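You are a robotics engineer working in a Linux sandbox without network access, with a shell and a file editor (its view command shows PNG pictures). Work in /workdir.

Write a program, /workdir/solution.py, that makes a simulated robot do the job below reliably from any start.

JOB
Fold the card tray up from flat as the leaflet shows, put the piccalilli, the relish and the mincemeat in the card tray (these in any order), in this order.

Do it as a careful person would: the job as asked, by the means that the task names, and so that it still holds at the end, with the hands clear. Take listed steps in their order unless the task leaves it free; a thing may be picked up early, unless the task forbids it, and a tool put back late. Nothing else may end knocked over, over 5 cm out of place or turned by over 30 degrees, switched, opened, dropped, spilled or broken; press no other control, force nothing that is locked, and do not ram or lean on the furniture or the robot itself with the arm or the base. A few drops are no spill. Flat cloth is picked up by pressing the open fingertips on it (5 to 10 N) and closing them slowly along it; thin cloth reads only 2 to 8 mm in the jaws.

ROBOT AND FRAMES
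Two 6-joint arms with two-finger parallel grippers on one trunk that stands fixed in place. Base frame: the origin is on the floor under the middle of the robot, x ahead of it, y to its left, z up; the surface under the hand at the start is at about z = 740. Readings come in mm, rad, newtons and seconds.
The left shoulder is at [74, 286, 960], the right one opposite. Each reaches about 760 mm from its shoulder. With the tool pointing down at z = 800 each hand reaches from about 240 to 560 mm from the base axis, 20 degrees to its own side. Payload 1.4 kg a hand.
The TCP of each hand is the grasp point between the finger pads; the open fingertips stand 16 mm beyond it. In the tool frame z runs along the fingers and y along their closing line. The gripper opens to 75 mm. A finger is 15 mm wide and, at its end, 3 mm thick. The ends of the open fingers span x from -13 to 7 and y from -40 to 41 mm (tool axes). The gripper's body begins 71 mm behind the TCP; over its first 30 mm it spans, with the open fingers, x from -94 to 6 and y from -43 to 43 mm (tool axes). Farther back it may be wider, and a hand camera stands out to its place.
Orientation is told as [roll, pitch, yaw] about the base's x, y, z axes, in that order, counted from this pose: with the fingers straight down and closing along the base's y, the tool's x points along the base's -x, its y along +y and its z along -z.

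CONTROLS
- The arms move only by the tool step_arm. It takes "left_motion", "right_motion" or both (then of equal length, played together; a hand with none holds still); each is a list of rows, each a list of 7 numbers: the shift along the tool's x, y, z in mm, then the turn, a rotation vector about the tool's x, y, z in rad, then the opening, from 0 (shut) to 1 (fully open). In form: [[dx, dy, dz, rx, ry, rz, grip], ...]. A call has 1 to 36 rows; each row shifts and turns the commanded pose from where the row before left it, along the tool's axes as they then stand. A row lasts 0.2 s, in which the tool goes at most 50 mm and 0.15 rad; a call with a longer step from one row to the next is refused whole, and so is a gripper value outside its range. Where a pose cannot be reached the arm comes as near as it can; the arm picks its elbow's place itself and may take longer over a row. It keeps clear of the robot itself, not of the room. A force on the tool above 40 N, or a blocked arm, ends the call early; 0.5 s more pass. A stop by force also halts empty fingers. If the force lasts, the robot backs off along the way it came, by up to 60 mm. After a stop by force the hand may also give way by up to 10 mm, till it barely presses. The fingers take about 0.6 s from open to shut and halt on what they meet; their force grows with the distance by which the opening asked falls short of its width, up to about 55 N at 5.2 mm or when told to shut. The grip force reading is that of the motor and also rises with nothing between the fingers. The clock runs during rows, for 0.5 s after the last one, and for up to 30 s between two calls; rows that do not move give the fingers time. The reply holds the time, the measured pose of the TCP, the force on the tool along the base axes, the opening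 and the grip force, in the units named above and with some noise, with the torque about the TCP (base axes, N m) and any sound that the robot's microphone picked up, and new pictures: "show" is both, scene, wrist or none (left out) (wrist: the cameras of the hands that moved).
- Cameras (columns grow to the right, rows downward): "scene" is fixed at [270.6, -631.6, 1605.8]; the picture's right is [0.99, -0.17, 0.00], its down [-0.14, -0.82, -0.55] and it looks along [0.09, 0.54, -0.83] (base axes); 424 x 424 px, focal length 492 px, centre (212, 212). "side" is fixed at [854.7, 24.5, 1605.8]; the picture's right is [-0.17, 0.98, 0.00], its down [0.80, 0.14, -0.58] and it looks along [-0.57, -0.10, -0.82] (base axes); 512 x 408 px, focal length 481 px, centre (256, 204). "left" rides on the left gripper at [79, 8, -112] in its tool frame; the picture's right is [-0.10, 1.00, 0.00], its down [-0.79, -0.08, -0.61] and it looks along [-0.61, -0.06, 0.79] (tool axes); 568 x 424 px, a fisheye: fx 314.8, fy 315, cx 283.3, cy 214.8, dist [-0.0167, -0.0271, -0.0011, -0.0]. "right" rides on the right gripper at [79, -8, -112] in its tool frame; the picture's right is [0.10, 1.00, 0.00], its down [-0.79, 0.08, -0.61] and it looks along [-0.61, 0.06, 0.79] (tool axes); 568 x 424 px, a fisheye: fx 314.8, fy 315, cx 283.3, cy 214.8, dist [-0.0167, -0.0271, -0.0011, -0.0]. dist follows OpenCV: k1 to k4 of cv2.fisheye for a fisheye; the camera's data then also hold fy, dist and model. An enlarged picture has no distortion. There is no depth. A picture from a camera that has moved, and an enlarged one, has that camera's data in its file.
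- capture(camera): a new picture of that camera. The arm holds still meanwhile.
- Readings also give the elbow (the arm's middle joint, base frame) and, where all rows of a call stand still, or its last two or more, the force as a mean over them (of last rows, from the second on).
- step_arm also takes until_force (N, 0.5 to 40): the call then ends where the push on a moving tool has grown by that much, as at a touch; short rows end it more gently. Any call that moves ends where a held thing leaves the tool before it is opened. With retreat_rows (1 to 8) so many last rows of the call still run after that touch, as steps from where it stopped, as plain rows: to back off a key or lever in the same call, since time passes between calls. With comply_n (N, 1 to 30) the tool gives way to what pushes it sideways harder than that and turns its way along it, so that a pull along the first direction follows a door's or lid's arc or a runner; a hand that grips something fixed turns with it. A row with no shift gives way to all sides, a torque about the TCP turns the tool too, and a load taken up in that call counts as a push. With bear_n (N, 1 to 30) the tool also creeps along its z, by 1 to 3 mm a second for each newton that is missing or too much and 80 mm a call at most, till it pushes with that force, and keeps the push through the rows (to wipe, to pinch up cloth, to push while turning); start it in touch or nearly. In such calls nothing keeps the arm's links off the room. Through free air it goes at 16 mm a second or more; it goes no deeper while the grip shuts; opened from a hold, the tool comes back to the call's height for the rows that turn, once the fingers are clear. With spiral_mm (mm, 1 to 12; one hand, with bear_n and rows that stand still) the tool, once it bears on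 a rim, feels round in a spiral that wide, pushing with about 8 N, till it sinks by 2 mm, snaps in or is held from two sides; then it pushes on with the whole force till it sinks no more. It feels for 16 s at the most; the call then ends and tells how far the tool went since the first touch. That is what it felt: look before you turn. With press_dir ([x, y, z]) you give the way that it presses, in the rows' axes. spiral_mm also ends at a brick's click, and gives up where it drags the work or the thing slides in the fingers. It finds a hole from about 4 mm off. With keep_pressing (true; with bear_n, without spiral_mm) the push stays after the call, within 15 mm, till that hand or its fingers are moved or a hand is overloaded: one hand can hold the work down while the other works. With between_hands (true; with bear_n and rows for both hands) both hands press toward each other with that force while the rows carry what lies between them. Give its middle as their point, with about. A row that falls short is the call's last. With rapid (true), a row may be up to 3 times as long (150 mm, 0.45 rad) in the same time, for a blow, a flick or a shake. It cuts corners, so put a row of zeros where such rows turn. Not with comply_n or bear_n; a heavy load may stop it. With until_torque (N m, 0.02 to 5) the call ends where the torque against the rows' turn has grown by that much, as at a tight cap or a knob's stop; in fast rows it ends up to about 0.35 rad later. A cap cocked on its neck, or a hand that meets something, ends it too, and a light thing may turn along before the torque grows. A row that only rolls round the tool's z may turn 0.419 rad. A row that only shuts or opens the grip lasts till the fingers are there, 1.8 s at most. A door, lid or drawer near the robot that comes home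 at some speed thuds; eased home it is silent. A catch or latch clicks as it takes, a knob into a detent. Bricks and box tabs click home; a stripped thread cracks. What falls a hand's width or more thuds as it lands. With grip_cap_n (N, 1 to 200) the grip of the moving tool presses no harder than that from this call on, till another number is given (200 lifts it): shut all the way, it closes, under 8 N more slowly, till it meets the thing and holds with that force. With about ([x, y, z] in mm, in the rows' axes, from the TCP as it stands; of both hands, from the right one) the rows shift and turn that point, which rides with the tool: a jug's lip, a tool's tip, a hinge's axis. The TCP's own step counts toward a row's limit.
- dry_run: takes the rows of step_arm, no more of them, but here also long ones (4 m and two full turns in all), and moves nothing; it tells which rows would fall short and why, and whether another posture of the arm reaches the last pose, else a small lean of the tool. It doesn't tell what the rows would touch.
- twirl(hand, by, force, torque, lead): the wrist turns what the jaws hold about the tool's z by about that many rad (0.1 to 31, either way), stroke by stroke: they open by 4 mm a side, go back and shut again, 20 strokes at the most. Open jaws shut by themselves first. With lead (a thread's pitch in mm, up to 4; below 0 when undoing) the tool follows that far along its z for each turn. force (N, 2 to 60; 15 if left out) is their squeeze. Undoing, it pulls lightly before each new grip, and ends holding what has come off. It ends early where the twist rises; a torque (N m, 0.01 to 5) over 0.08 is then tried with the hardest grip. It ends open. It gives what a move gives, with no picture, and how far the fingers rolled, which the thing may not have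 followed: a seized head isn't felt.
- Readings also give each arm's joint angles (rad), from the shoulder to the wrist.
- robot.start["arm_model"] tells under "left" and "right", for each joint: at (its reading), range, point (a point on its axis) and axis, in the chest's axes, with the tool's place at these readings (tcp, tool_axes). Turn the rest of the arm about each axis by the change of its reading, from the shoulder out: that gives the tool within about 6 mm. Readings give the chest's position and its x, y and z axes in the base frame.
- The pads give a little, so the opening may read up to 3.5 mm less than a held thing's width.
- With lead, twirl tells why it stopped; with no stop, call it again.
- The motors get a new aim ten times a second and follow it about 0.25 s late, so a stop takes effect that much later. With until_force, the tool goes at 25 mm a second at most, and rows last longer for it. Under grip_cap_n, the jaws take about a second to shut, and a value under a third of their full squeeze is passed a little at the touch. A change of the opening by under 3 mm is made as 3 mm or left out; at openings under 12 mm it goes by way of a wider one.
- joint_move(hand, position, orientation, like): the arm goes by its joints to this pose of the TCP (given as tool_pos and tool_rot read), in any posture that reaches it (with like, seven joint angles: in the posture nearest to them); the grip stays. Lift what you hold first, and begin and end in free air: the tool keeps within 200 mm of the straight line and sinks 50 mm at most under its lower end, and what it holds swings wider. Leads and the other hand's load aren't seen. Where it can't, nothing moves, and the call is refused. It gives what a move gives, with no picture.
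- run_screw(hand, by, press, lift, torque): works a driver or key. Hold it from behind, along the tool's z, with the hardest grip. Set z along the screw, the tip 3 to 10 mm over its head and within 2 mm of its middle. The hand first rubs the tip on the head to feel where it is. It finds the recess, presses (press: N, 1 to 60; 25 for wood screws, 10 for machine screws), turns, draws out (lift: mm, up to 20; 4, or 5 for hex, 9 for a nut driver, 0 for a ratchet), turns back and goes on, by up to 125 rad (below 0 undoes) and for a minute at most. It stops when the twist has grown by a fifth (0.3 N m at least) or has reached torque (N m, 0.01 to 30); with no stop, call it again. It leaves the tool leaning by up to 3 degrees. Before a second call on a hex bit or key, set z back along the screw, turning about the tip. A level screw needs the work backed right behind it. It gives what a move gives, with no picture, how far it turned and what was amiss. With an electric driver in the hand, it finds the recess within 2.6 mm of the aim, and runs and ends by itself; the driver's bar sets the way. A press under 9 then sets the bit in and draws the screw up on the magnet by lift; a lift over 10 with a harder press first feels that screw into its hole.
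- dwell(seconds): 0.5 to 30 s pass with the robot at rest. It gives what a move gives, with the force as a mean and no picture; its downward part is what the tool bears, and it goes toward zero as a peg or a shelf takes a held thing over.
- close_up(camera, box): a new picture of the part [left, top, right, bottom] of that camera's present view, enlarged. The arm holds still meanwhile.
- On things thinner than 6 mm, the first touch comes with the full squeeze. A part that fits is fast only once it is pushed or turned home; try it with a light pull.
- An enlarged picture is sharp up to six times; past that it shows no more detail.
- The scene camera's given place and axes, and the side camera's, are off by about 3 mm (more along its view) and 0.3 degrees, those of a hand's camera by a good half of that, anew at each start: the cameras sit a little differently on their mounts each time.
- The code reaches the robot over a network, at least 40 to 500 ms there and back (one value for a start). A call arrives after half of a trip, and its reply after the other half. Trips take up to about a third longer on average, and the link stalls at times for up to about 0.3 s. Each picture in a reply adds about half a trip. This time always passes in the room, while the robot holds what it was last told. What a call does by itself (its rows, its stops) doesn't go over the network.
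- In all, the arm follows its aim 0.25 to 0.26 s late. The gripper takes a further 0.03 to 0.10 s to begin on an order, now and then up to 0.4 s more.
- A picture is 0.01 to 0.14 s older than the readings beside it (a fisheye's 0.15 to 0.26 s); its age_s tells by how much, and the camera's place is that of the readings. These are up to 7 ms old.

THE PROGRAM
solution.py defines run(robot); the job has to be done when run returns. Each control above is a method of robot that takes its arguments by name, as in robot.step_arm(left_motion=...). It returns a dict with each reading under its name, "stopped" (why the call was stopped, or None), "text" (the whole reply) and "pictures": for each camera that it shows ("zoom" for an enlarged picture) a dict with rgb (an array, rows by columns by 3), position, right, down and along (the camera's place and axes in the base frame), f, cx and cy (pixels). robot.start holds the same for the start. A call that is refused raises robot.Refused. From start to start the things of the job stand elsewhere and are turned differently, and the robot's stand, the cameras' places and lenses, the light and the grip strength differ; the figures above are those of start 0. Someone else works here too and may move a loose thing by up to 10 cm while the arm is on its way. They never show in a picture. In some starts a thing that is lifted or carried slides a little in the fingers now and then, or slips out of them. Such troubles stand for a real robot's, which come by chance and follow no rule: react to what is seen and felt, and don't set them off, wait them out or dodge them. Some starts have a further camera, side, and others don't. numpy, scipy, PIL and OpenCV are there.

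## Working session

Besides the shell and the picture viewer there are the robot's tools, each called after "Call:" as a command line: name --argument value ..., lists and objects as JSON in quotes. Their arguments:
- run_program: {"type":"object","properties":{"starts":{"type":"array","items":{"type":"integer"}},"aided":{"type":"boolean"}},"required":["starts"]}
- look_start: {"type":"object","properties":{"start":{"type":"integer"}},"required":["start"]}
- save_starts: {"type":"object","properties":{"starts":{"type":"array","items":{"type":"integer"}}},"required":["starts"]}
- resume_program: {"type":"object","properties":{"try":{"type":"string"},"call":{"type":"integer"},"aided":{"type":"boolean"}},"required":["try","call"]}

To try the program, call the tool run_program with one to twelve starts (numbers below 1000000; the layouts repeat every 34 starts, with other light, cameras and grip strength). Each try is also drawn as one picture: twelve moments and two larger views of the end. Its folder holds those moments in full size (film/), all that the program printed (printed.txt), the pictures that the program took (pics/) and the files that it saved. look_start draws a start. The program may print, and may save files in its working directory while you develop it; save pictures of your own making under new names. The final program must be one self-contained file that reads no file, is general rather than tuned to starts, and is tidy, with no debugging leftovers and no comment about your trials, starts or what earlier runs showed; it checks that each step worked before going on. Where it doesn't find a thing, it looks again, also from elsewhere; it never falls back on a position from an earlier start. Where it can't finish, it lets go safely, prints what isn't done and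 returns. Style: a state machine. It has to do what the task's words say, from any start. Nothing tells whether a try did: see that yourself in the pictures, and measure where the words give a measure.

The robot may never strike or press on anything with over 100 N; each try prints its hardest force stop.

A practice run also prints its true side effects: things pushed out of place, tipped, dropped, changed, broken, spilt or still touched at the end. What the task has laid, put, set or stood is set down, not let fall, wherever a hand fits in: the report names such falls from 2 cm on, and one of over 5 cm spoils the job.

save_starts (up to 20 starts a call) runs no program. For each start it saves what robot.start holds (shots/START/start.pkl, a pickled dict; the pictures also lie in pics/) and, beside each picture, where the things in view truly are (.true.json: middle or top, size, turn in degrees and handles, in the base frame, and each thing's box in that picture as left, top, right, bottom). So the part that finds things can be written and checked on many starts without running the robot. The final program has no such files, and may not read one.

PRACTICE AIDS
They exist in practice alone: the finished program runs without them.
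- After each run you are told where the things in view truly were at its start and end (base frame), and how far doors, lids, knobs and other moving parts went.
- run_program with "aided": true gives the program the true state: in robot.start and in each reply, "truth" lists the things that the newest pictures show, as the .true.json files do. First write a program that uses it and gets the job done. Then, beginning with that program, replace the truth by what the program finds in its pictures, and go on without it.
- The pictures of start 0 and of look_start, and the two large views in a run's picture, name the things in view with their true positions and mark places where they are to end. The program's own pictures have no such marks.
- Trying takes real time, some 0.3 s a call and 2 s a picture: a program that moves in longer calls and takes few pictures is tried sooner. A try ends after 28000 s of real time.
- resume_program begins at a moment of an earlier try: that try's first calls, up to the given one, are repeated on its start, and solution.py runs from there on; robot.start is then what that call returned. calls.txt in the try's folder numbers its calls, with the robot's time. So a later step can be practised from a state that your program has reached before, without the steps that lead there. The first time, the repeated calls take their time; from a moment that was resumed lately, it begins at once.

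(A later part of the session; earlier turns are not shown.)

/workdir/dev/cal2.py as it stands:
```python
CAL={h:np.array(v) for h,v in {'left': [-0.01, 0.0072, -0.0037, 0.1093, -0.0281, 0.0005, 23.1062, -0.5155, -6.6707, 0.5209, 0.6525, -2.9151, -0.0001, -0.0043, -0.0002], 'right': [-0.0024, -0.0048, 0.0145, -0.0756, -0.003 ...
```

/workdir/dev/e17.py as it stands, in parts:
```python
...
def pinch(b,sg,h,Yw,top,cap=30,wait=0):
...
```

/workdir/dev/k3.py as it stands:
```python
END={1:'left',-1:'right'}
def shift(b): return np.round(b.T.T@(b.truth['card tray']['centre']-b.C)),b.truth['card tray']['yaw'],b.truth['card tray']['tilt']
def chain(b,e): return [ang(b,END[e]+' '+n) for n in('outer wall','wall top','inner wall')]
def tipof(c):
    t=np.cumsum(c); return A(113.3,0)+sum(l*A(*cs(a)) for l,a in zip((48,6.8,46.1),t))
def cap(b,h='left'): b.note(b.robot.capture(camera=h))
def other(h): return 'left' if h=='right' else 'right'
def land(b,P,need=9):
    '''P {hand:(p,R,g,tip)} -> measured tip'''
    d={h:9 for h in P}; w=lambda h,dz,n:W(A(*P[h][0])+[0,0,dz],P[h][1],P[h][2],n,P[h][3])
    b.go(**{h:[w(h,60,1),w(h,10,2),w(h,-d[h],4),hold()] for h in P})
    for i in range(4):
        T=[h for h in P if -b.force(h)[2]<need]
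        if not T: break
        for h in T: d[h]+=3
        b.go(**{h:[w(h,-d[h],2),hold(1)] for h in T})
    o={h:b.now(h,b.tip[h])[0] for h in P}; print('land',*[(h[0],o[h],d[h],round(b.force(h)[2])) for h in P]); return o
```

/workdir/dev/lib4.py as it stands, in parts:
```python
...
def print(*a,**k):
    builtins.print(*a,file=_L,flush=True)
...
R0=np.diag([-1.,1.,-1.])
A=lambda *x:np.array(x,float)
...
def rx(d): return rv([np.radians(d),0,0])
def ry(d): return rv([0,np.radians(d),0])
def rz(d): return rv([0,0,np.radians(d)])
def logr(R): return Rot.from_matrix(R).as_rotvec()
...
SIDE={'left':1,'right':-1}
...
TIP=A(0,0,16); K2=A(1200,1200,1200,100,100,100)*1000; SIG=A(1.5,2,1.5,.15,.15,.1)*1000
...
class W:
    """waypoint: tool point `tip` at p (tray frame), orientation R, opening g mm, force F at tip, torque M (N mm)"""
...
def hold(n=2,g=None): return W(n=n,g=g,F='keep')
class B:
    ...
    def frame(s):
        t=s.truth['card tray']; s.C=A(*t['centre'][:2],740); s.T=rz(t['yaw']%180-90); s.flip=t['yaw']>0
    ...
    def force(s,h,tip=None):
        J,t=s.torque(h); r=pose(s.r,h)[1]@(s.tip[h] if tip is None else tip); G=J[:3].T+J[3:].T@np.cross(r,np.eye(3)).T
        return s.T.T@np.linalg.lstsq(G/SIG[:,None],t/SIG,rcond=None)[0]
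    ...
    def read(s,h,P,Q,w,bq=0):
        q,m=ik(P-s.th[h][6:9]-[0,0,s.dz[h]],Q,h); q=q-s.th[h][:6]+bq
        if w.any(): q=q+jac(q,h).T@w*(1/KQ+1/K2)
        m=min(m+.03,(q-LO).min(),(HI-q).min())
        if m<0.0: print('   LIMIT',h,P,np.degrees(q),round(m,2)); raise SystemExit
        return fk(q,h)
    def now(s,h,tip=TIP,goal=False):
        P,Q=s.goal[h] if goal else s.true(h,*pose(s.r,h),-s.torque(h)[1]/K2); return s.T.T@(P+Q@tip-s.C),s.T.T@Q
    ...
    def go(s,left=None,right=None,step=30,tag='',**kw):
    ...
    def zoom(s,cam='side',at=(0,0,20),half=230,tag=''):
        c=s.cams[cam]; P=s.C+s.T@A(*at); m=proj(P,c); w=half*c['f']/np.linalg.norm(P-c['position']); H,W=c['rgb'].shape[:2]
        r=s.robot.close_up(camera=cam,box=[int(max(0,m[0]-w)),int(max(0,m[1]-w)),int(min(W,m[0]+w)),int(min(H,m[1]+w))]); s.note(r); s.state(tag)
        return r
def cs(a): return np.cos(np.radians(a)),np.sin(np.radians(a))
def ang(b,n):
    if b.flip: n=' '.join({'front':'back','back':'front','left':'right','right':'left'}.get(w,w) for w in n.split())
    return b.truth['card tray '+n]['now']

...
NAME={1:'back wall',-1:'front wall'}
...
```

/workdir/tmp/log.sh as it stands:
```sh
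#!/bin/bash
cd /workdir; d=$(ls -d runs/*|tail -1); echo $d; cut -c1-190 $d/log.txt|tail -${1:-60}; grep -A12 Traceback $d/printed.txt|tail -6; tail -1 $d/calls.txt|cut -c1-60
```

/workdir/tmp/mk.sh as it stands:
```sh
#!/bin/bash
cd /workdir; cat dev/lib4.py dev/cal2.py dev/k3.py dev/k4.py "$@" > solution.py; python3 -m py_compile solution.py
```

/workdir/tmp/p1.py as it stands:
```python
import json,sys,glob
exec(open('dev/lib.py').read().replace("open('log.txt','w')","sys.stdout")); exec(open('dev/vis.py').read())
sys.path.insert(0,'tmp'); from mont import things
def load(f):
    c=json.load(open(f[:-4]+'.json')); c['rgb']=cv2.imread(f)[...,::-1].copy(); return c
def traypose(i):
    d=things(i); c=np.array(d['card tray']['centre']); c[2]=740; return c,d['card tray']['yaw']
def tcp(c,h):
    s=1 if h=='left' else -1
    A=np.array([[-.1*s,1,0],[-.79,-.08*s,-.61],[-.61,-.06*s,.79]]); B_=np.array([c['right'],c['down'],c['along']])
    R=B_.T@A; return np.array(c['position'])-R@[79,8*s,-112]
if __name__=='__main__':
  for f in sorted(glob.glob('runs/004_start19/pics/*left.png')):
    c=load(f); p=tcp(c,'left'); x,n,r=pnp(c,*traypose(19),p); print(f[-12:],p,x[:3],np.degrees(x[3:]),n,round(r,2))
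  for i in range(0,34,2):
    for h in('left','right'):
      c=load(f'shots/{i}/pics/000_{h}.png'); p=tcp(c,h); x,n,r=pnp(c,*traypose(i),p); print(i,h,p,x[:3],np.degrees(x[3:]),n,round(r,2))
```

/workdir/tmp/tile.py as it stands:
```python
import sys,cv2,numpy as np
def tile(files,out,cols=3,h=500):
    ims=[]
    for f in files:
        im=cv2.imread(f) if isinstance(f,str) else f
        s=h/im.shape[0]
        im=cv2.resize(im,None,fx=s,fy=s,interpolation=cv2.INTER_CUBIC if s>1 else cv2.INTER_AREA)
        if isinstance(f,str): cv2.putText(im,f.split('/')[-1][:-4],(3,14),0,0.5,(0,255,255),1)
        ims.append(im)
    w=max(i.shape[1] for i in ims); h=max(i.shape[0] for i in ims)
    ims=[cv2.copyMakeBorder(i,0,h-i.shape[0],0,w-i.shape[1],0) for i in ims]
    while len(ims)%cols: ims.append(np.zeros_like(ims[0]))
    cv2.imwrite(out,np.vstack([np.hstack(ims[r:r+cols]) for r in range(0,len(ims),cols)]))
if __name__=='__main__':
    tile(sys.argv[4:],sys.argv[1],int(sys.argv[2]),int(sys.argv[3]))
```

```bash
cd /workdir; cat > dev/k5.py <<'E'
YAW={'right':rz(90)@R0,'left':rz(-90)@R0}
def walls(b): return [ang(b,NAME[s]) for s in(1,-1)]
def wpose(h,s,a,hinge=None,Y=0,g=0,n=3,ov=30,F=None,M=0,xl=0):
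    """pinch of long wall s at world angle a"""
    x,z=hinge or (s*56,1.5); c,sn=cs(a); r=48.5-ov
    return W((x+s*r*c,Y+(ov-30)*np.tan(np.radians(xl))*(-SIDE[h]),z+r*sn) if 0 else (x+s*r*c,Y,z+r*sn),ry(s*(90-a))@rx(-SIDE[h]*xl)@YAW[h],g,n,None,F,(0,-s*M,0))
def roll_up(b,N=10,h='right'):
    b.frame(); o=other(h); w=42; tip=A(1,SIDE[h]*w/2,16); RH=ry(-15)@YAW[o]; ht=A(1,0,16)
    def wk(x,z,ph,F=None,n=3): return W((x,0,z),ry(-ph)@YAW[h],w,n,tip,None if F is None else (F[0],0,F[1]))
    def ho(z,F=None,n=3): return W((*p[:2],z),RH,0,n,ht,F)
    L=land(b,{h:((112,0,0),ry(6)@YAW[h],w,tip),o:((-85,0,3),RH,0,ht)}); p,q=L[o],L[h]; z0=q[2]
    b.go(**{h:[wk(q[0],z0,-6,(0,-6),2),wk(105,z0,-6,(-N,-6),5),hold()],o:[ho(p[2],(0,0,-20),2),ho(p[2],(N*.4,0,-20),5),hold()]},tag='push')
    dx=b.now(h,tip)[0][0]-105
    if dx<-12: raise SystemExit
    def arc(th,n=3):
        c,s=cs(th); n_=np.interp(th,[20,45],[N,5]); t=min(2.2,th/15*2.2)
        return wk(-56.5+161.5*c+dx,z0+161.5*s,np.interp(th,[0,27,45,65],[-6,20,20,5]),(-n_*c-t*s,-n_*s+t*c),n)
    for ths in((2,5),(10,),(15,),(21,27),(35,45),(55,66)):
        b.go(**{h:[arc(t) for t in ths]+[hold(1)]}); cap(b,h); a=walls(b); print('th',ths[-1],a,b.now(h,tip)[0],b.force(h),*shift(b))
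        if a[1]<ths[-1]*.4-2: raise SystemExit
    b.go(**{h:[wk(4+dx,z0+124,0,(-3,-3),5),hold(1)]}); cap(b,h); print('low',walls(b),b.now(h,tip)[0],b.force(h),*shift(b))
    hinge=lambda t:(-56.5+dx+113*cs(t)[0],1.5+113*cs(t)[1])
    b.go(**{h:[wpose(h,1,90,hinge(63),n=6),hold(3)]},tag='pinch'); cap(b,h); print('pinch',walls(b),*shift(b))
    b.go(**{o:[ho(p[2],None,2),W(p+[-15,0,50]),W(p+[-15,160,150])]})
    b.go(**{h:[wpose(h,1,90,hinge(t),M=200) for t in(45,30,15)]+[wpose(h,1,90,hinge(0),M=300,F=(0,0,-4)),hold(1)]},tag='lay'); cap(b,h); print('lay',walls(b),*shift(b))
    b.go(**{h:[wpose(h,1,a,hinge(0),M=300,F=(0,0,-4),n=4) for a in(120,152)]+[hold(3)]},tag='over'); cap(b,h); print('over',walls(b),*shift(b)); b.zoom()
    b.go(**{h:[wpose(h,1,a,hinge(0),n=4) for a in(120,90)]+[wpose(h,1,90,hinge(0),g=45),hold(2),wpose(h,1,90,hinge(0),g=45,ov=-40)]}); cap(b,h); print('rel',walls(b),*shift(b))
E
cat > dev/e30.py <<'E'
def run(robot):
    b=B(robot,CAL,(3.1,3.4)); b.frame()
    b.go(left=[W((-60,220,130))],right=[W((60,-200,130))])
    b.go(left=[W((-90,200,110),ry(-15)@YAW['left'])],right=[W((110,-180,110),YAW['right'])])
    roll_up(b); b.zoom()
E
tmp/mk.sh dev/k5.py dev/e30.py
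```

```text
(no output)
```

Call:
resume_program --try "030_start2" --call 15 --aided true

```text
start 2: the program ran to its end; ended at 45 s after 6 calls; force stops 0; side effects: none; picture: runs/049_start2/film.png
truly, at the start (base frame, mm): card tray middle [433.0, -54.0, 741.0], turned 94.0 degrees; piccalilli middle [446.0, 307.0, 775.0], turned -116.0 degrees; card tray inside top [429.0, -54.0, 743.0], turned 94.0 degrees; relish middle [494.0, -391.0, 775.0], turned -99.0 degrees; mincemeat middle [315.0, -364.0, 775.0], turned -59.0 degrees; card tray right back ear middle [345.0, 75.0, 741.0], turned to -0.0 degrees (shut 90.0, open 0.0); card tray back wall middle [353.0, -60.0, 741.0], turned to -0.0 degrees (shut 90.0, open 0.0); card tray right outer wall middle [424.0, 83.0, 741.0], turned to 0.0 degrees (shut 90.0, open 0.0); card tray right wall top middle [422.0, 110.0, 741.0], turned to -0.0 degrees (shut 90.0, open 0.0); card tray right inner wall middle [420.0, 137.0, 741.0], turned to -0.0 degrees (shut 90.0, open 0.0); card tray left back ear middle [363.0, -194.0, 741.0], turned to 0.0 degrees (shut 90.0, open 0.0); card tray left inner wall middle [446.0, -245.0, 741.0], turned to -0.0 degrees (shut 90.0, open 0.0); card tray right front ear middle [503.0, 85.0, 741.0], turned to 0.0 degrees (shut 90.0, open 0.0); card tray left wall top middle [445.0, -219.0, 741.0], turned to -0.0 degrees (shut 90.0, open 0.0); card tray left outer wall middle [443.0, -191.0, 741.0], turned to 0.0 degrees (shut 90.0, open 0.0); card tray front wall middle [514.0, -49.0, 741.0], turned to -0.0 degrees (shut 90.0, open 0.0)
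truly, at the end (base frame, mm): card tray middle [373.0, -50.0, 741.0], turned 70.0 degrees; piccalilli middle [446.0, 307.0, 775.0], turned -116.0 degrees; card tray inside top [369.0, -49.0, 743.0], turned 70.0 degrees; relish middle [494.0, -391.0, 775.0], turned -99.0 degrees; mincemeat middle [315.0, -364.0, 775.0], turned -59.0 degrees; card tray front wall middle [448.0, -78.0, 742.0], turned to 0.0 degrees (shut 90.0, open 0.0); card tray back wall middle [297.0, -22.0, 742.0], turned to 0.0 degrees (shut 90.0, open 0.0); card tray left front ear middle [401.0, -203.0, 742.0], turned to 0.0 degrees (shut 90.0, open 0.0); card tray right front ear middle [494.0, 49.0, 742.0], turned to 0.0 degrees (shut 90.0, open 0.0); card tray right back ear middle [345.0, 104.0, 742.0], turned to 0.0 degrees (shut 90.0, open 0.0); card tray left back ear middle [252.0, -149.0, 742.0], turned to 0.0 degrees (shut 90.0, open 0.0); card tray left outer wall middle [325.0, -179.0, 742.0], turned to 0.0 degrees (shut 90.0, open 0.0); card tray right outer wall middle [420.0, 79.0, 742.0], turned to 0.2 degrees (shut 90.0, open 0.0); card tray right wall top middle [430.0, 105.0, 742.0], turned to 0.0 degrees (shut 90.0, open 0.0); card tray left wall top middle [316.0, -205.0, 742.0], turned to -0.0 degrees (shut 90.0, open 0.0); card tray right inner wall middle [439.0, 130.0, 742.0], turned to -0.0 degrees (shut 90.0, open 0.0)
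truly, parts that move: card tray right back ear turns from 90 (shut) to 0 (open) degrees: -0 at the start, -0 to -0 on the way, 0 at the end; card tray back wall turns from 90 (shut) to 0 (open) degrees: -0 at the start, -0 to -0 on the way, 0 at the end; card tray right outer wall turns from 90 (shut) to 0 (open) degrees: 0 at the start, 0 to 0.2 on the way, 0.2 at the end; card tray right wall top turns from 90 (shut) to 0 (open) degrees: -0 at the start, -0 to -0 on the way, 0 at the end; card tray right inner wall turns from 90 (shut) to 0 (open) degrees: -0 at the start, -0 to -0 on the way, -0 at the end; card tray left back ear turns from 90 (shut) to 0 (open) degrees: 0 at the start, 0 to 0 on the way, 0 at the end; card tray left inner wall turns from 90 (shut) to 0 (open) degrees: -0 at the start, -0 to -0 on the way, -0 at the end; card tray right front ear turns from 90 (shut) to 0 (open) degrees: 0 at the start, 0 to 0 on the way, 0 at the end
```

```bash
/workdir/tmp/log.sh
```

```text
runs/049_start2
  TEXT ['left hand out of reach, approached as far as the arm can: row 8 (row 8: the arm would meet the other arm; short by 10.0 mm and 0.0 rad)']
21 44.4 s step_arm
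```

```bash
cd /workdir; d=runs/049_start2; tail -4 $d/calls.txt | cut -c1-200; ls $d/film | tail -4; python3 tmp/tile.py tmp/a.png 2 500 $(ls $d/film/*.png | tail -2)
```

```text
18 35.3 s capture
19 37.6 s step_arm
20 41.8 s step_arm
21 44.4 s step_arm
08_42s.png
09_42s.png
10_45s.png
11_45s.png
```

View /workdir/tmp/a.png

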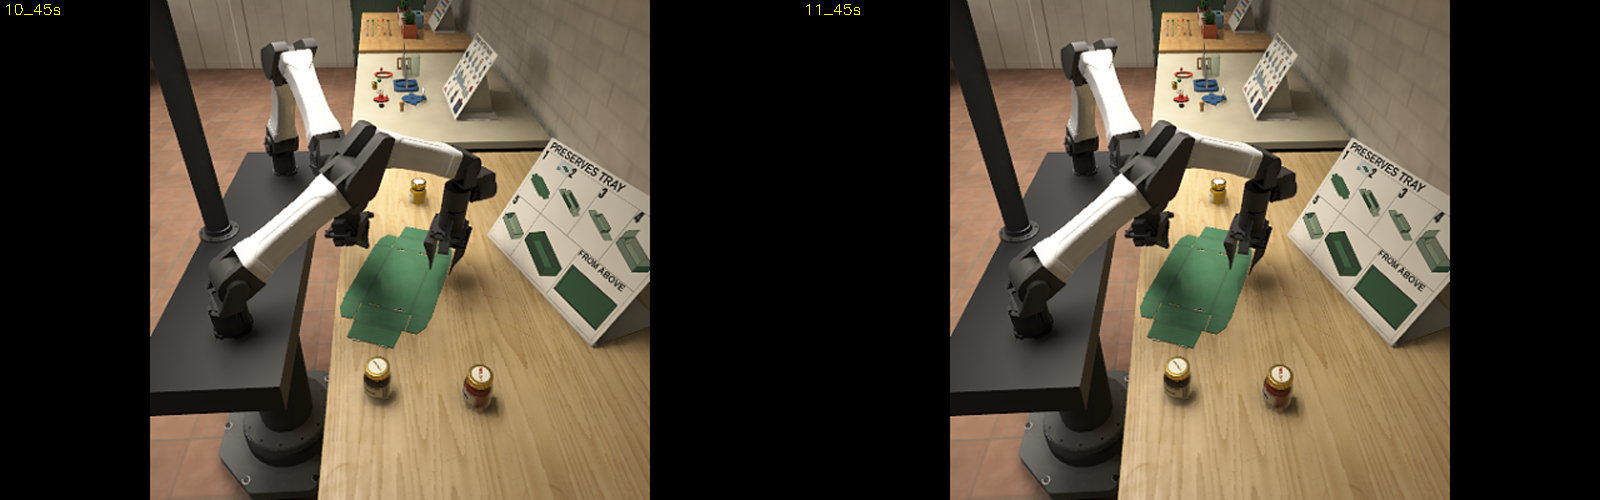

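```bash
cd /workdir; cat >> dev/k5.py <<'E'
def dry(b,**P):
    rows={}
    for h,w in P.items():
        tip=TIP if w.tip is None else A(*w.tip); Q=b.T@w.R; F=np.zeros(3) if w.F is None else b.T@A(*w.F)
        p,R=b.read(h,b.C+b.T@A(*w.p)-Q@tip,Q,np.r_[F,np.cross(Q@tip,F)]); p0,R0_=b.cmd[h]
        rows[h+'_motion']=[[float(x) for x in(*(R0_.T@(p-p0)),*logr(R0_.T@R),w.g/75)]]
    return b.robot.dry_run(**rows)['text']
E
cat > dev/e31.py <<'E'
def run(robot):
    b=B(robot,CAL,(3.1,3.4)); b.frame()
    b.go(left=[W((-60,220,130))],right=[W((60,-200,130))])
    b.go(left=[W((-90,200,110),ry(-15)@YAW['left'])],right=[W((110,-180,110),YAW['right'])])
    t=A(1,-21,16); first=1
    for nm,wk in(('hov',W((112,0,60),ry(6)@YAW['right'],42,tip=t)),('push',W((105,0,0),ry(6)@YAW['right'],42,tip=t,F=(-10,0,-6))),('45',W((58,0,114),ry(-20)@YAW['right'],42,tip=t,F=(-5,0,-2))),('66',W((9,0,147),ry(-5)@YAW['right'],42,tip=t,F=(-4,0,-3))),('pin',W((-5,0,120),YAW['right'],0))):
        o=[]
        for ln,xl in((0,0),(15,0),(0,15),(15,15),(25,15),(15,25),(25,25),(0,30)):
            x=dry(b,left=W((-85,0,3),ry(-ln)@rx(-xl)@YAW['left'],0,F=(3,0,-20)),right=wk)
            if first: print(x); first=0
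            import re; m=re.findall(r'(meet[^;]*|short by [\d.]+)',x); o.append('%d,%d:%s'%(ln,xl,' '.join(k.replace('short by ','').replace('meet the other arm','A') for k in m[:4]) or 'ok'))
        print(nm,o)
E
tmp/mk.sh dev/k5.py dev/e31.py
```

```text
(no output)
```

Call:
resume_program --try "030_start2" --call 15 --aided true

```text
start 2: the program ran to its end; ended at 56 s after 45 calls; force stops 0; side effects: none; picture: runs/050_start2/film.png
truly, at the start (base frame, mm): card tray middle [433.0, -54.0, 741.0], turned 94.0 degrees; piccalilli middle [446.0, 307.0, 775.0], turned -116.0 degrees; card tray inside top [429.0, -54.0, 743.0], turned 94.0 degrees; relish middle [494.0, -391.0, 775.0], turned -99.0 degrees; mincemeat middle [315.0, -364.0, 775.0], turned -59.0 degrees; card tray right back ear middle [345.0, 75.0, 741.0], turned to -0.0 degrees (shut 90.0, open 0.0); card tray back wall middle [353.0, -60.0, 741.0], turned to -0.0 degrees (shut 90.0, open 0.0); card tray right outer wall middle [424.0, 83.0, 741.0], turned to 0.0 degrees (shut 90.0, open 0.0); card tray right wall top middle [422.0, 110.0, 741.0], turned to -0.0 degrees (shut 90.0, open 0.0); card tray right inner wall middle [420.0, 137.0, 741.0], turned to -0.0 degrees (shut 90.0, open 0.0); card tray left back ear middle [363.0, -194.0, 741.0], turned to 0.0 degrees (shut 90.0, open 0.0); card tray left inner wall middle [446.0, -245.0, 741.0], turned to -0.0 degrees (shut 90.0, open 0.0); card tray right front ear middle [503.0, 85.0, 741.0], turned to 0.0 degrees (shut 90.0, open 0.0); card tray left wall top middle [445.0, -219.0, 741.0], turned to -0.0 degrees (shut 90.0, open 0.0); card tray left outer wall middle [443.0, -191.0, 741.0], turned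 to 0.0 degrees (shut 90.0, open 0.0); card tray front wall middle [514.0, -49.0, 741.0], turned to -0.0 degrees (shut 90.0, open 0.0)
truly, at the end (base frame, mm): card tray middle [373.0, -50.0, 741.0], turned 70.0 degrees; piccalilli middle [446.0, 307.0, 775.0], turned -116.0 degrees; card tray inside top [369.0, -49.0, 743.0], turned 70.0 degrees; relish middle [494.0, -391.0, 775.0], turned -99.0 degrees; mincemeat middle [315.0, -364.0, 775.0], turned -59.0 degrees; card tray left front ear middle [401.0, -203.0, 742.0], turned to 0.0 degrees (shut 90.0, open 0.0); card tray right back ear middle [345.0, 104.0, 742.0], turned to 0.0 degrees (shut 90.0, open 0.0); card tray right inner wall middle [439.0, 130.0, 742.0], turned to -0.0 degrees (shut 90.0, open 0.0); card tray right wall top middle [430.0, 105.0, 742.0], turned to 0.0 degrees (shut 90.0, open 0.0); card tray right outer wall middle [420.0, 79.0, 742.0], turned to 0.2 degrees (shut 90.0, open 0.0); card tray left inner wall middle [306.0, -230.0, 742.0], turned to -0.0 degrees (shut 90.0, open 0.0); card tray left wall top middle [316.0, -205.0, 742.0], turned to -0.0 degrees (shut 90.0, open 0.0); card tray left outer wall middle [325.0, -179.0, 742.0], turned to 0.0 degrees (shut 90.0, open 0.0); card tray front wall middle [448.0, -78.0, 742.0], turned to 0.0 degrees (shut 90.0, open 0.0); card tray right front ear middle [494.0, 49.0, 742.0], turned to 0.0 degrees (shut 90.0, open 0.0); card tray left back ear middle [252.0, -149.0, 742.0], turned to 0.0 degrees (shut 90.0, open 0.0)
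truly, parts that move: card tray right back ear turns from 90 (shut) to 0 (open) degrees: -0 at the start, -0 to -0 on the way, 0 at the end; card tray back wall turns from 90 (shut) to 0 (open) degrees: -0 at the start, -0 to -0 on the way, 0 at the end; card tray right outer wall turns from 90 (shut) to 0 (open) degrees: 0 at the start, 0 to 0.2 on the way, 0.2 at the end; card tray right wall top turns from 90 (shut) to 0 (open) degrees: -0 at the start, -0 to -0 on the way, 0 at the end; card tray right inner wall turns from 90 (shut) to 0 (open) degrees: -0 at the start, -0 to -0 on the way, -0 at the end; card tray left back ear turns from 90 (shut) to 0 (open) degrees: 0 at the start, 0 to 0 on the way, 0 at the end; card tray left inner wall turns from 90 (shut) to 0 (open) degrees: -0 at the start, -0 to -0 on the way, -0 at the end; card tray right front ear turns from 90 (shut) to 0 (open) degrees: 0 at the start, 0 to 0 on the way, 0 at the end
```

```bash
/workdir/tmp/log.sh
```

```text
runs/050_start2
every row is in reach
hov ['0,0:ok', '15,0:ok', '0,15:ok', '15,15:ok', "25,15:meet the robot's body 22.0", '15,25:ok', "25,25:meet the robot's body 16.0", '0,30:ok']
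push ['0,0:ok', '15,0:ok', '0,15:ok', '15,15:ok', "25,15:meet the robot's body 22.0", '15,25:ok', "25,25:meet the robot's body 16.0", '0,30:ok']
45 ['0,0:ok', '15,0:ok', '0,15:ok', '15,15:ok', "25,15:meet the robot's body 22.0", '15,25:ok', "25,25:meet the robot's body 16.0", '0,30:A 29.0 A 18.0']
66 ['0,0:A 73.0 A 66.0', '15,0:ok', '0,15:A 71.0 A 67.0', '15,15:ok', "25,15:meet the robot's body 22.0", '15,25:ok', "25,25:meet the robot's body 16.0", '0,30:A 58.0 A 56.0']
pin ['0,0:ok', '15,0:ok', '0,15:A 36.0 A 32.0', '15,15:ok', "25,15:meet the robot's body 22.0", '15,25:ok', "25,25:meet the robot's body 16.0", '0,30:A 32.0 A 38.0']
60 55.5 s dry_run
```

```bash
cd /workdir; cat > dev/e30.py <<'E'
def run(robot):
    b=B(robot,CAL,(3.1,3.4)); b.frame()
    b.go(left=[W((-60,220,130))],right=[W((60,-200,130))])
    b.go(left=[W((-90,200,110),ry(-15)@YAW['left'])],right=[W((110,-180,110),YAW['right'])])
    b.go(right=[W((91,0,60),ry(6)@YAW['right'],42)]); b.go(left=[W((-85,100,50)),W((-85,0,50))])
    roll_up(b); b.zoom()
E
tmp/mk.sh dev/k5.py dev/e30.py
```

```text
(no output)
```

Call:
resume_program --try "030_start2" --call 15 --aided true

```text
start 2: the program ran to its end; ended at 48 s after 8 calls; force stops 0; side effects: none; picture: runs/051_start2/film.png
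truly, at the start (base frame, mm): card tray middle [433.0, -54.0, 741.0], turned 94.0 degrees; piccalilli middle [446.0, 307.0, 775.0], turned -116.0 degrees; card tray inside top [429.0, -54.0, 743.0], turned 94.0 degrees; relish middle [494.0, -391.0, 775.0], turned -99.0 degrees; mincemeat middle [315.0, -364.0, 775.0], turned -59.0 degrees; card tray right back ear middle [345.0, 75.0, 741.0], turned to -0.0 degrees (shut 90.0, open 0.0); card tray back wall middle [353.0, -60.0, 741.0], turned to -0.0 degrees (shut 90.0, open 0.0); card tray right outer wall middle [424.0, 83.0, 741.0], turned to 0.0 degrees (shut 90.0, open 0.0); card tray right wall top middle [422.0, 110.0, 741.0], turned to -0.0 degrees (shut 90.0, open 0.0); card tray right inner wall middle [420.0, 137.0, 741.0], turned to -0.0 degrees (shut 90.0, open 0.0); card tray left back ear middle [363.0, -194.0, 741.0], turned to 0.0 degrees (shut 90.0, open 0.0); card tray left inner wall middle [446.0, -245.0, 741.0], turned to -0.0 degrees (shut 90.0, open 0.0); card tray right front ear middle [503.0, 85.0, 741.0], turned to 0.0 degrees (shut 90.0, open 0.0); card tray left wall top middle [445.0, -219.0, 741.0], turned to -0.0 degrees (shut 90.0, open 0.0); card tray left outer wall middle [443.0, -191.0, 741.0], turned to 0.0 degrees (shut 90.0, open 0.0); card tray front wall middle [514.0, -49.0, 741.0], turned to -0.0 degrees (shut 90.0, open 0.0)
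truly, at the end (base frame, mm): card tray middle [373.0, -50.0, 741.0], turned 70.0 degrees; piccalilli middle [446.0, 307.0, 775.0], turned -116.0 degrees; card tray inside top [369.0, -49.0, 743.0], turned 70.0 degrees; relish middle [494.0, -391.0, 775.0], turned -99.0 degrees; mincemeat middle [315.0, -364.0, 775.0], turned -59.0 degrees; card tray back wall middle [297.0, -22.0, 742.0], turned to 0.0 degrees (shut 90.0, open 0.0); card tray front wall middle [448.0, -78.0, 742.0], turned to 0.0 degrees (shut 90.0, open 0.0); card tray left front ear middle [401.0, -203.0, 742.0], turned to 0.0 degrees (shut 90.0, open 0.0); card tray left back ear middle [252.0, -149.0, 742.0], turned to 0.0 degrees (shut 90.0, open 0.0); card tray right back ear middle [345.0, 104.0, 742.0], turned to 0.0 degrees (shut 90.0, open 0.0); card tray right front ear middle [494.0, 49.0, 742.0], turned to 0.0 degrees (shut 90.0, open 0.0); card tray left outer wall middle [325.0, -179.0, 742.0], turned to 0.0 degrees (shut 90.0, open 0.0); card tray right outer wall middle [420.0, 79.0, 742.0], turned to 0.2 degrees (shut 90.0, open 0.0); card tray left wall top middle [316.0, -205.0, 742.0], turned to -0.0 degrees (shut 90.0, open 0.0); card tray right wall top middle [430.0, 105.0, 742.0], turned to 0.0 degrees (shut 90.0, open 0.0); card tray left inner wall middle [306.0, -230.0, 742.0], turned to -0.0 degrees (shut 90.0, open 0.0)
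truly, parts that move: card tray right back ear turns from 90 (shut) to 0 (open) degrees: -0 at the start, -0 to -0 on the way, 0 at the end; card tray back wall turns from 90 (shut) to 0 (open) degrees: -0 at the start, -0 to -0 on the way, 0 at the end; card tray right outer wall turns from 90 (shut) to 0 (open) degrees: 0 at the start, 0 to 0.2 on the way, 0.2 at the end; card tray right wall top turns from 90 (shut) to 0 (open) degrees: -0 at the start, -0 to -0 on the way, 0 at the end; card tray right inner wall turns from 90 (shut) to 0 (open) degrees: -0 at the start, -0 to -0 on the way, -0 at the end; card tray left back ear turns from 90 (shut) to 0 (open) degrees: 0 at the start, 0 to 0 on the way, 0 at the end; card tray left inner wall turns from 90 (shut) to 0 (open) degrees: -0 at the start, -0 to -0 on the way, -0 at the end; card tray right front ear turns from 90 (shut) to 0 (open) degrees: 0 at the start, 0 to 0 on the way, 0 at the end
```

```bash
/workdir/tmp/log.sh
```

```text
runs/051_start2
  TEXT ['left hand out of reach, approached as far as the arm can: row 1 (row 1: the arm would meet the other arm; short by 13.0 mm and 0.0 rad)']
23 47.9 s step_arm
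```

```bash
cd /workdir; sed -i 's/w(h,60,1),w(h,10,2)/w(h,35,1),w(h,10,2)/' dev/k3.py; sed -i "s/RH=ry(-15)@YAW\[o\]; ht=A(1,0,16)/RH=ry(-15)@rx(-20*SIDE[o])@YAW[o]; ht=A(7,0,16)/" dev/k5.py
cat > dev/e30.py <<'E'
def run(robot):
    b=B(robot,CAL,(3.1,3.4)); b.frame()
    b.go(left=[W((-60,220,130))],right=[W((60,-200,130))])
    b.go(left=[W((-90,200,110),ry(-15)@rx(-20)@YAW['left'])],right=[W((110,-180,110),YAW['right'])])
    b.go(right=[W((91,0,40),ry(6)@YAW['right'],42)],left=[W((-85,100,40)),W((-85,0,40))])
    roll_up(b); b.zoom()
E
tmp/mk.sh dev/k5.py dev/e30.py
```

```text
(no output)
```

Call:
resume_program --try "030_start2" --call 15 --aided true

```text
start 2: the program ran to its end; ended at 66 s after 20 calls; force stops 0; side effects: fete tray back is still touched; picture: runs/052_start2/film.png
truly, at the start (base frame, mm): card tray middle [433.0, -54.0, 741.0], turned 94.0 degrees; piccalilli middle [446.0, 307.0, 775.0], turned -116.0 degrees; card tray inside top [429.0, -54.0, 743.0], turned 94.0 degrees; relish middle [494.0, -391.0, 775.0], turned -99.0 degrees; mincemeat middle [315.0, -364.0, 775.0], turned -59.0 degrees; card tray right back ear middle [345.0, 75.0, 741.0], turned to -0.0 degrees (shut 90.0, open 0.0); card tray back wall middle [353.0, -60.0, 741.0], turned to -0.0 degrees (shut 90.0, open 0.0); card tray right outer wall middle [424.0, 83.0, 741.0], turned to 0.0 degrees (shut 90.0, open 0.0); card tray right wall top middle [422.0, 110.0, 741.0], turned to -0.0 degrees (shut 90.0, open 0.0); card tray right inner wall middle [420.0, 137.0, 741.0], turned to -0.0 degrees (shut 90.0, open 0.0); card tray left back ear middle [363.0, -194.0, 741.0], turned to 0.0 degrees (shut 90.0, open 0.0); card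 tray left inner wall middle [446.0, -245.0, 741.0], turned to -0.0 degrees (shut 90.0, open 0.0); card tray right front ear middle [503.0, 85.0, 741.0], turned to 0.0 degrees (shut 90.0, open 0.0); card tray left wall top middle [445.0, -219.0, 741.0], turned to -0.0 degrees (shut 90.0, open 0.0); card tray left outer wall middle [443.0, -191.0, 741.0], turned to 0.0 degrees (shut 90.0, open 0.0); card tray front wall middle [514.0, -49.0, 741.0], turned to -0.0 degrees (shut 90.0, open 0.0)
truly, at the end (base frame, mm): card tray middle [366.0, -46.0, 753.0], turned 68.0 degrees; piccalilli middle [446.0, 307.0, 775.0], turned -116.0 degrees; card tray inside top [362.0, -45.0, 754.0], turned 68.0 degrees; relish middle [494.0, -391.0, 775.0], turned -99.0 degrees; mincemeat middle [315.0, -364.0, 775.0], turned -59.0 degrees; card tray back wall middle [292.0, -17.0, 741.0], turned to 11.8 degrees (shut 90.0, open 0.0); card tray left back ear middle [244.0, -143.0, 742.0], turned to 0.1 degrees (shut 90.0, open 0.0); card tray right back ear middle [342.0, 107.0, 742.0], turned to 0.1 degrees (shut 90.0, open 0.0); card tray front wall middle [439.0, -75.0, 770.0], turned to 0.7 degrees (shut 90.0, open 0.0); card tray left outer wall middle [315.0, -174.0, 754.0], turned to 1.7 degrees (shut 90.0, open 0.0); card tray right outer wall middle [416.0, 82.0, 754.0], turned to 1.7 degrees (shut 90.0, open 0.0); card tray left wall top middle [305.0, -200.0, 755.0], turned to -0.0 degrees (shut 90.0, open 0.0); card tray right wall top middle [426.0, 107.0, 755.0], turned to 0.0 degrees (shut 90.0, open 0.0); card tray right front ear middle [487.0, 50.0, 770.0], turned to 0.0 degrees (shut 90.0, open 0.0); card tray left inner wall middle [295.0, -224.0, 755.0], turned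 to -0.0 degrees (shut 90.0, open 0.0); card tray right inner wall middle [436.0, 132.0, 755.0], turned to -0.0 degrees (shut 90.0, open 0.0)
truly, parts that move: card tray right back ear turns from 90 (shut) to 0 (open) degrees: -0 at the start, -0 to 0.1 on the way, 0.1 at the end; card tray back wall turns from 90 (shut) to 0 (open) degrees: -0 at the start, -0 to 41.9 on the way, 11.8 at the end; card tray right outer wall turns from 90 (shut) to 0 (open) degrees: 0 at the start, 0 to 1.7 on the way, 1.7 at the end; card tray right wall top turns from 90 (shut) to 0 (open) degrees: -0 at the start, -0 to -0 on the way, 0 at the end; card tray right inner wall turns from 90 (shut) to 0 (open) degrees: -0 at the start, -0 to -0 on the way, -0 at the end; card tray left back ear turns from 90 (shut) to 0 (open) degrees: 0 at the start, 0 to 0.1 on the way, 0.1 at the end; card tray left inner wall turns from 90 (shut) to 0 (open) degrees: -0 at the start, -0 to -0 on the way, -0 at the end; card tray right front ear turns from 90 (shut) to 0 (open) degrees: 0 at the start, 0 to 0 on the way, 0 at the end
```

```bash
/workdir/tmp/log.sh
```

```text
runs/052_start2
land ('r', array([114.2,  -0.2,   1.5]), 9, -9) ('l', array([-83.9,  -1.5,   3.9]), 9, -20)
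push l p [-89.4  -0.    3.3] e [-5.5  1.4 -0.5] ea [0.4 1.7 0.3] F [  2.7   1.3 -18. ] w 0.0 gf 40.2 
push r p [100.3  -1.3   1.4] e [-4.7 -1.3 -0. ] ea [ 0.2  1.6 -0.4] F [-9.3  2.9 -3.8] w 43.5 gf 4.9 
th 5 [0.3, 4.5] [99.2  1.2 15. ] [-14.   -4.8   1.3] [-8.  0.  6.] 68.0 5
th 10 [2.4, 9.1] [97.1  0.8 30. ] [-14.4  -4.6   2.1] [-8.  1. 11.] 68.0 9
th 15 [4.1, 12.9] [93.8 -0.5 42.5] [-14.   -3.    0.9] [-9.  1. 15.] 68.0 13
th 27 [5.2, 24.0] [81.4 -0.7 74.1] [-11.4  -4.1  -1.5] [-12.   1.  25.] 68.0 24
th 45 [5.2, 41.9] [ 51.   -3.4 114. ] [-4.7 -0.6 -0.4] [-23.   1.  40.] 68.0 42
  TEXT ['the left forearm leant on something, up to 7 N']
th 66 [0.8, 11.8] [ -1.2  13.  140.6] [-3.7 -2.4  4.8] [-8.  1. 13.] 68.0 12
35 65.8 s capture
```

```bash
cd /workdir
cat tmp/top.py; cat tmp/mont.py | head -20
```

```text
import sys
exec(open('tmp/p1.py').read().split("if __name__")[0])
from tile import tile
ims=[]
for i in range(34):
    s=pickle.load(open(f'shots/{i}/start.pkl','rb')); d=things(i)
    X,Y=np.meshgrid(np.arange(800,120,-3.),np.arange(560,-480,-3.),indexing='ij'); P=np.stack([X,Y,X*0+740],-1)
    best=None
    for n in('scene','side'):
        c=s['pictures'][n]; m=proj(P,c).astype(np.float32); o=cv2.remap(c['rgb'][...,::-1],m[...,0],m[...,1],cv2.INTER_LINEAR)
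        f=o.astype(float); sc=ndi.gaussian_filter(f.max(2)-f.min(2),2)
        if best is None: best,bs=o,sc
        else: best=np.where((sc>bs)[...,None],o,best)
    best=np.ascontiguousarray(best)
    for x in(200,300,400,500,600): cv2.line(best,(0,(800-x)//3),(347,(800-x)//3),(255,0,0) if x==300 else (120,120,120))
    cv2.putText(best,str(i),(3,16),0,.6,(0,255,255),2); ims.append(best)
    if 'leaflet' in d: print(i,d['leaflet'])
tile(ims,'tmp/a.png',6,227)
import pickle,json,numpy as np,cv2,glob
def things(i):
    d={}
    for f in glob.glob(f'shots/{i}/pics/*.true.json'):
        for t in json.load(open(f))['things']: d[t['name']]=t
    return d
if __name__=='__main__':
  ims=[]
  for i in range(34):
    s=pickle.load(open(f'shots/{i}/start.pkl','rb'))
    d=things(i)
    print(i,list(s['pictures']),[ (n[:10],d[n]['centre'],d[n]['size'],d[n]['yaw']) if n=='card tray' else (n[:3],d[n]['centre'][:2],d[n]['size'][1:]) for n in ['card tray','piccalilli','relish','mincemeat'] if n in d], [n for n in d if not n.startswith('card tray') and n not in ('piccalilli','relish','mincemeat')])
    im=s['pictures']['scene']['rgb'].copy()
    im=cv2.resize(im,(424,424))
    cv2.putText(im,str(i),(5,25),0,1,(255,255,0),2)
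    ims.append(im)
  while len(ims)%12: ims.append(np.zeros_like(ims[0]))
  for k in range(3):
    m=np.vstack([np.hstack(ims[k*12+r*4:k*12+r*4+4]) for r in range(3)])
    cv2.imwrite(f'tmp/m{k}.png',m[...,::-1])
```

```bash
cd /workdir; python3 tmp/top.py 2>&1 | tail -2
```

```text
(no output)
```

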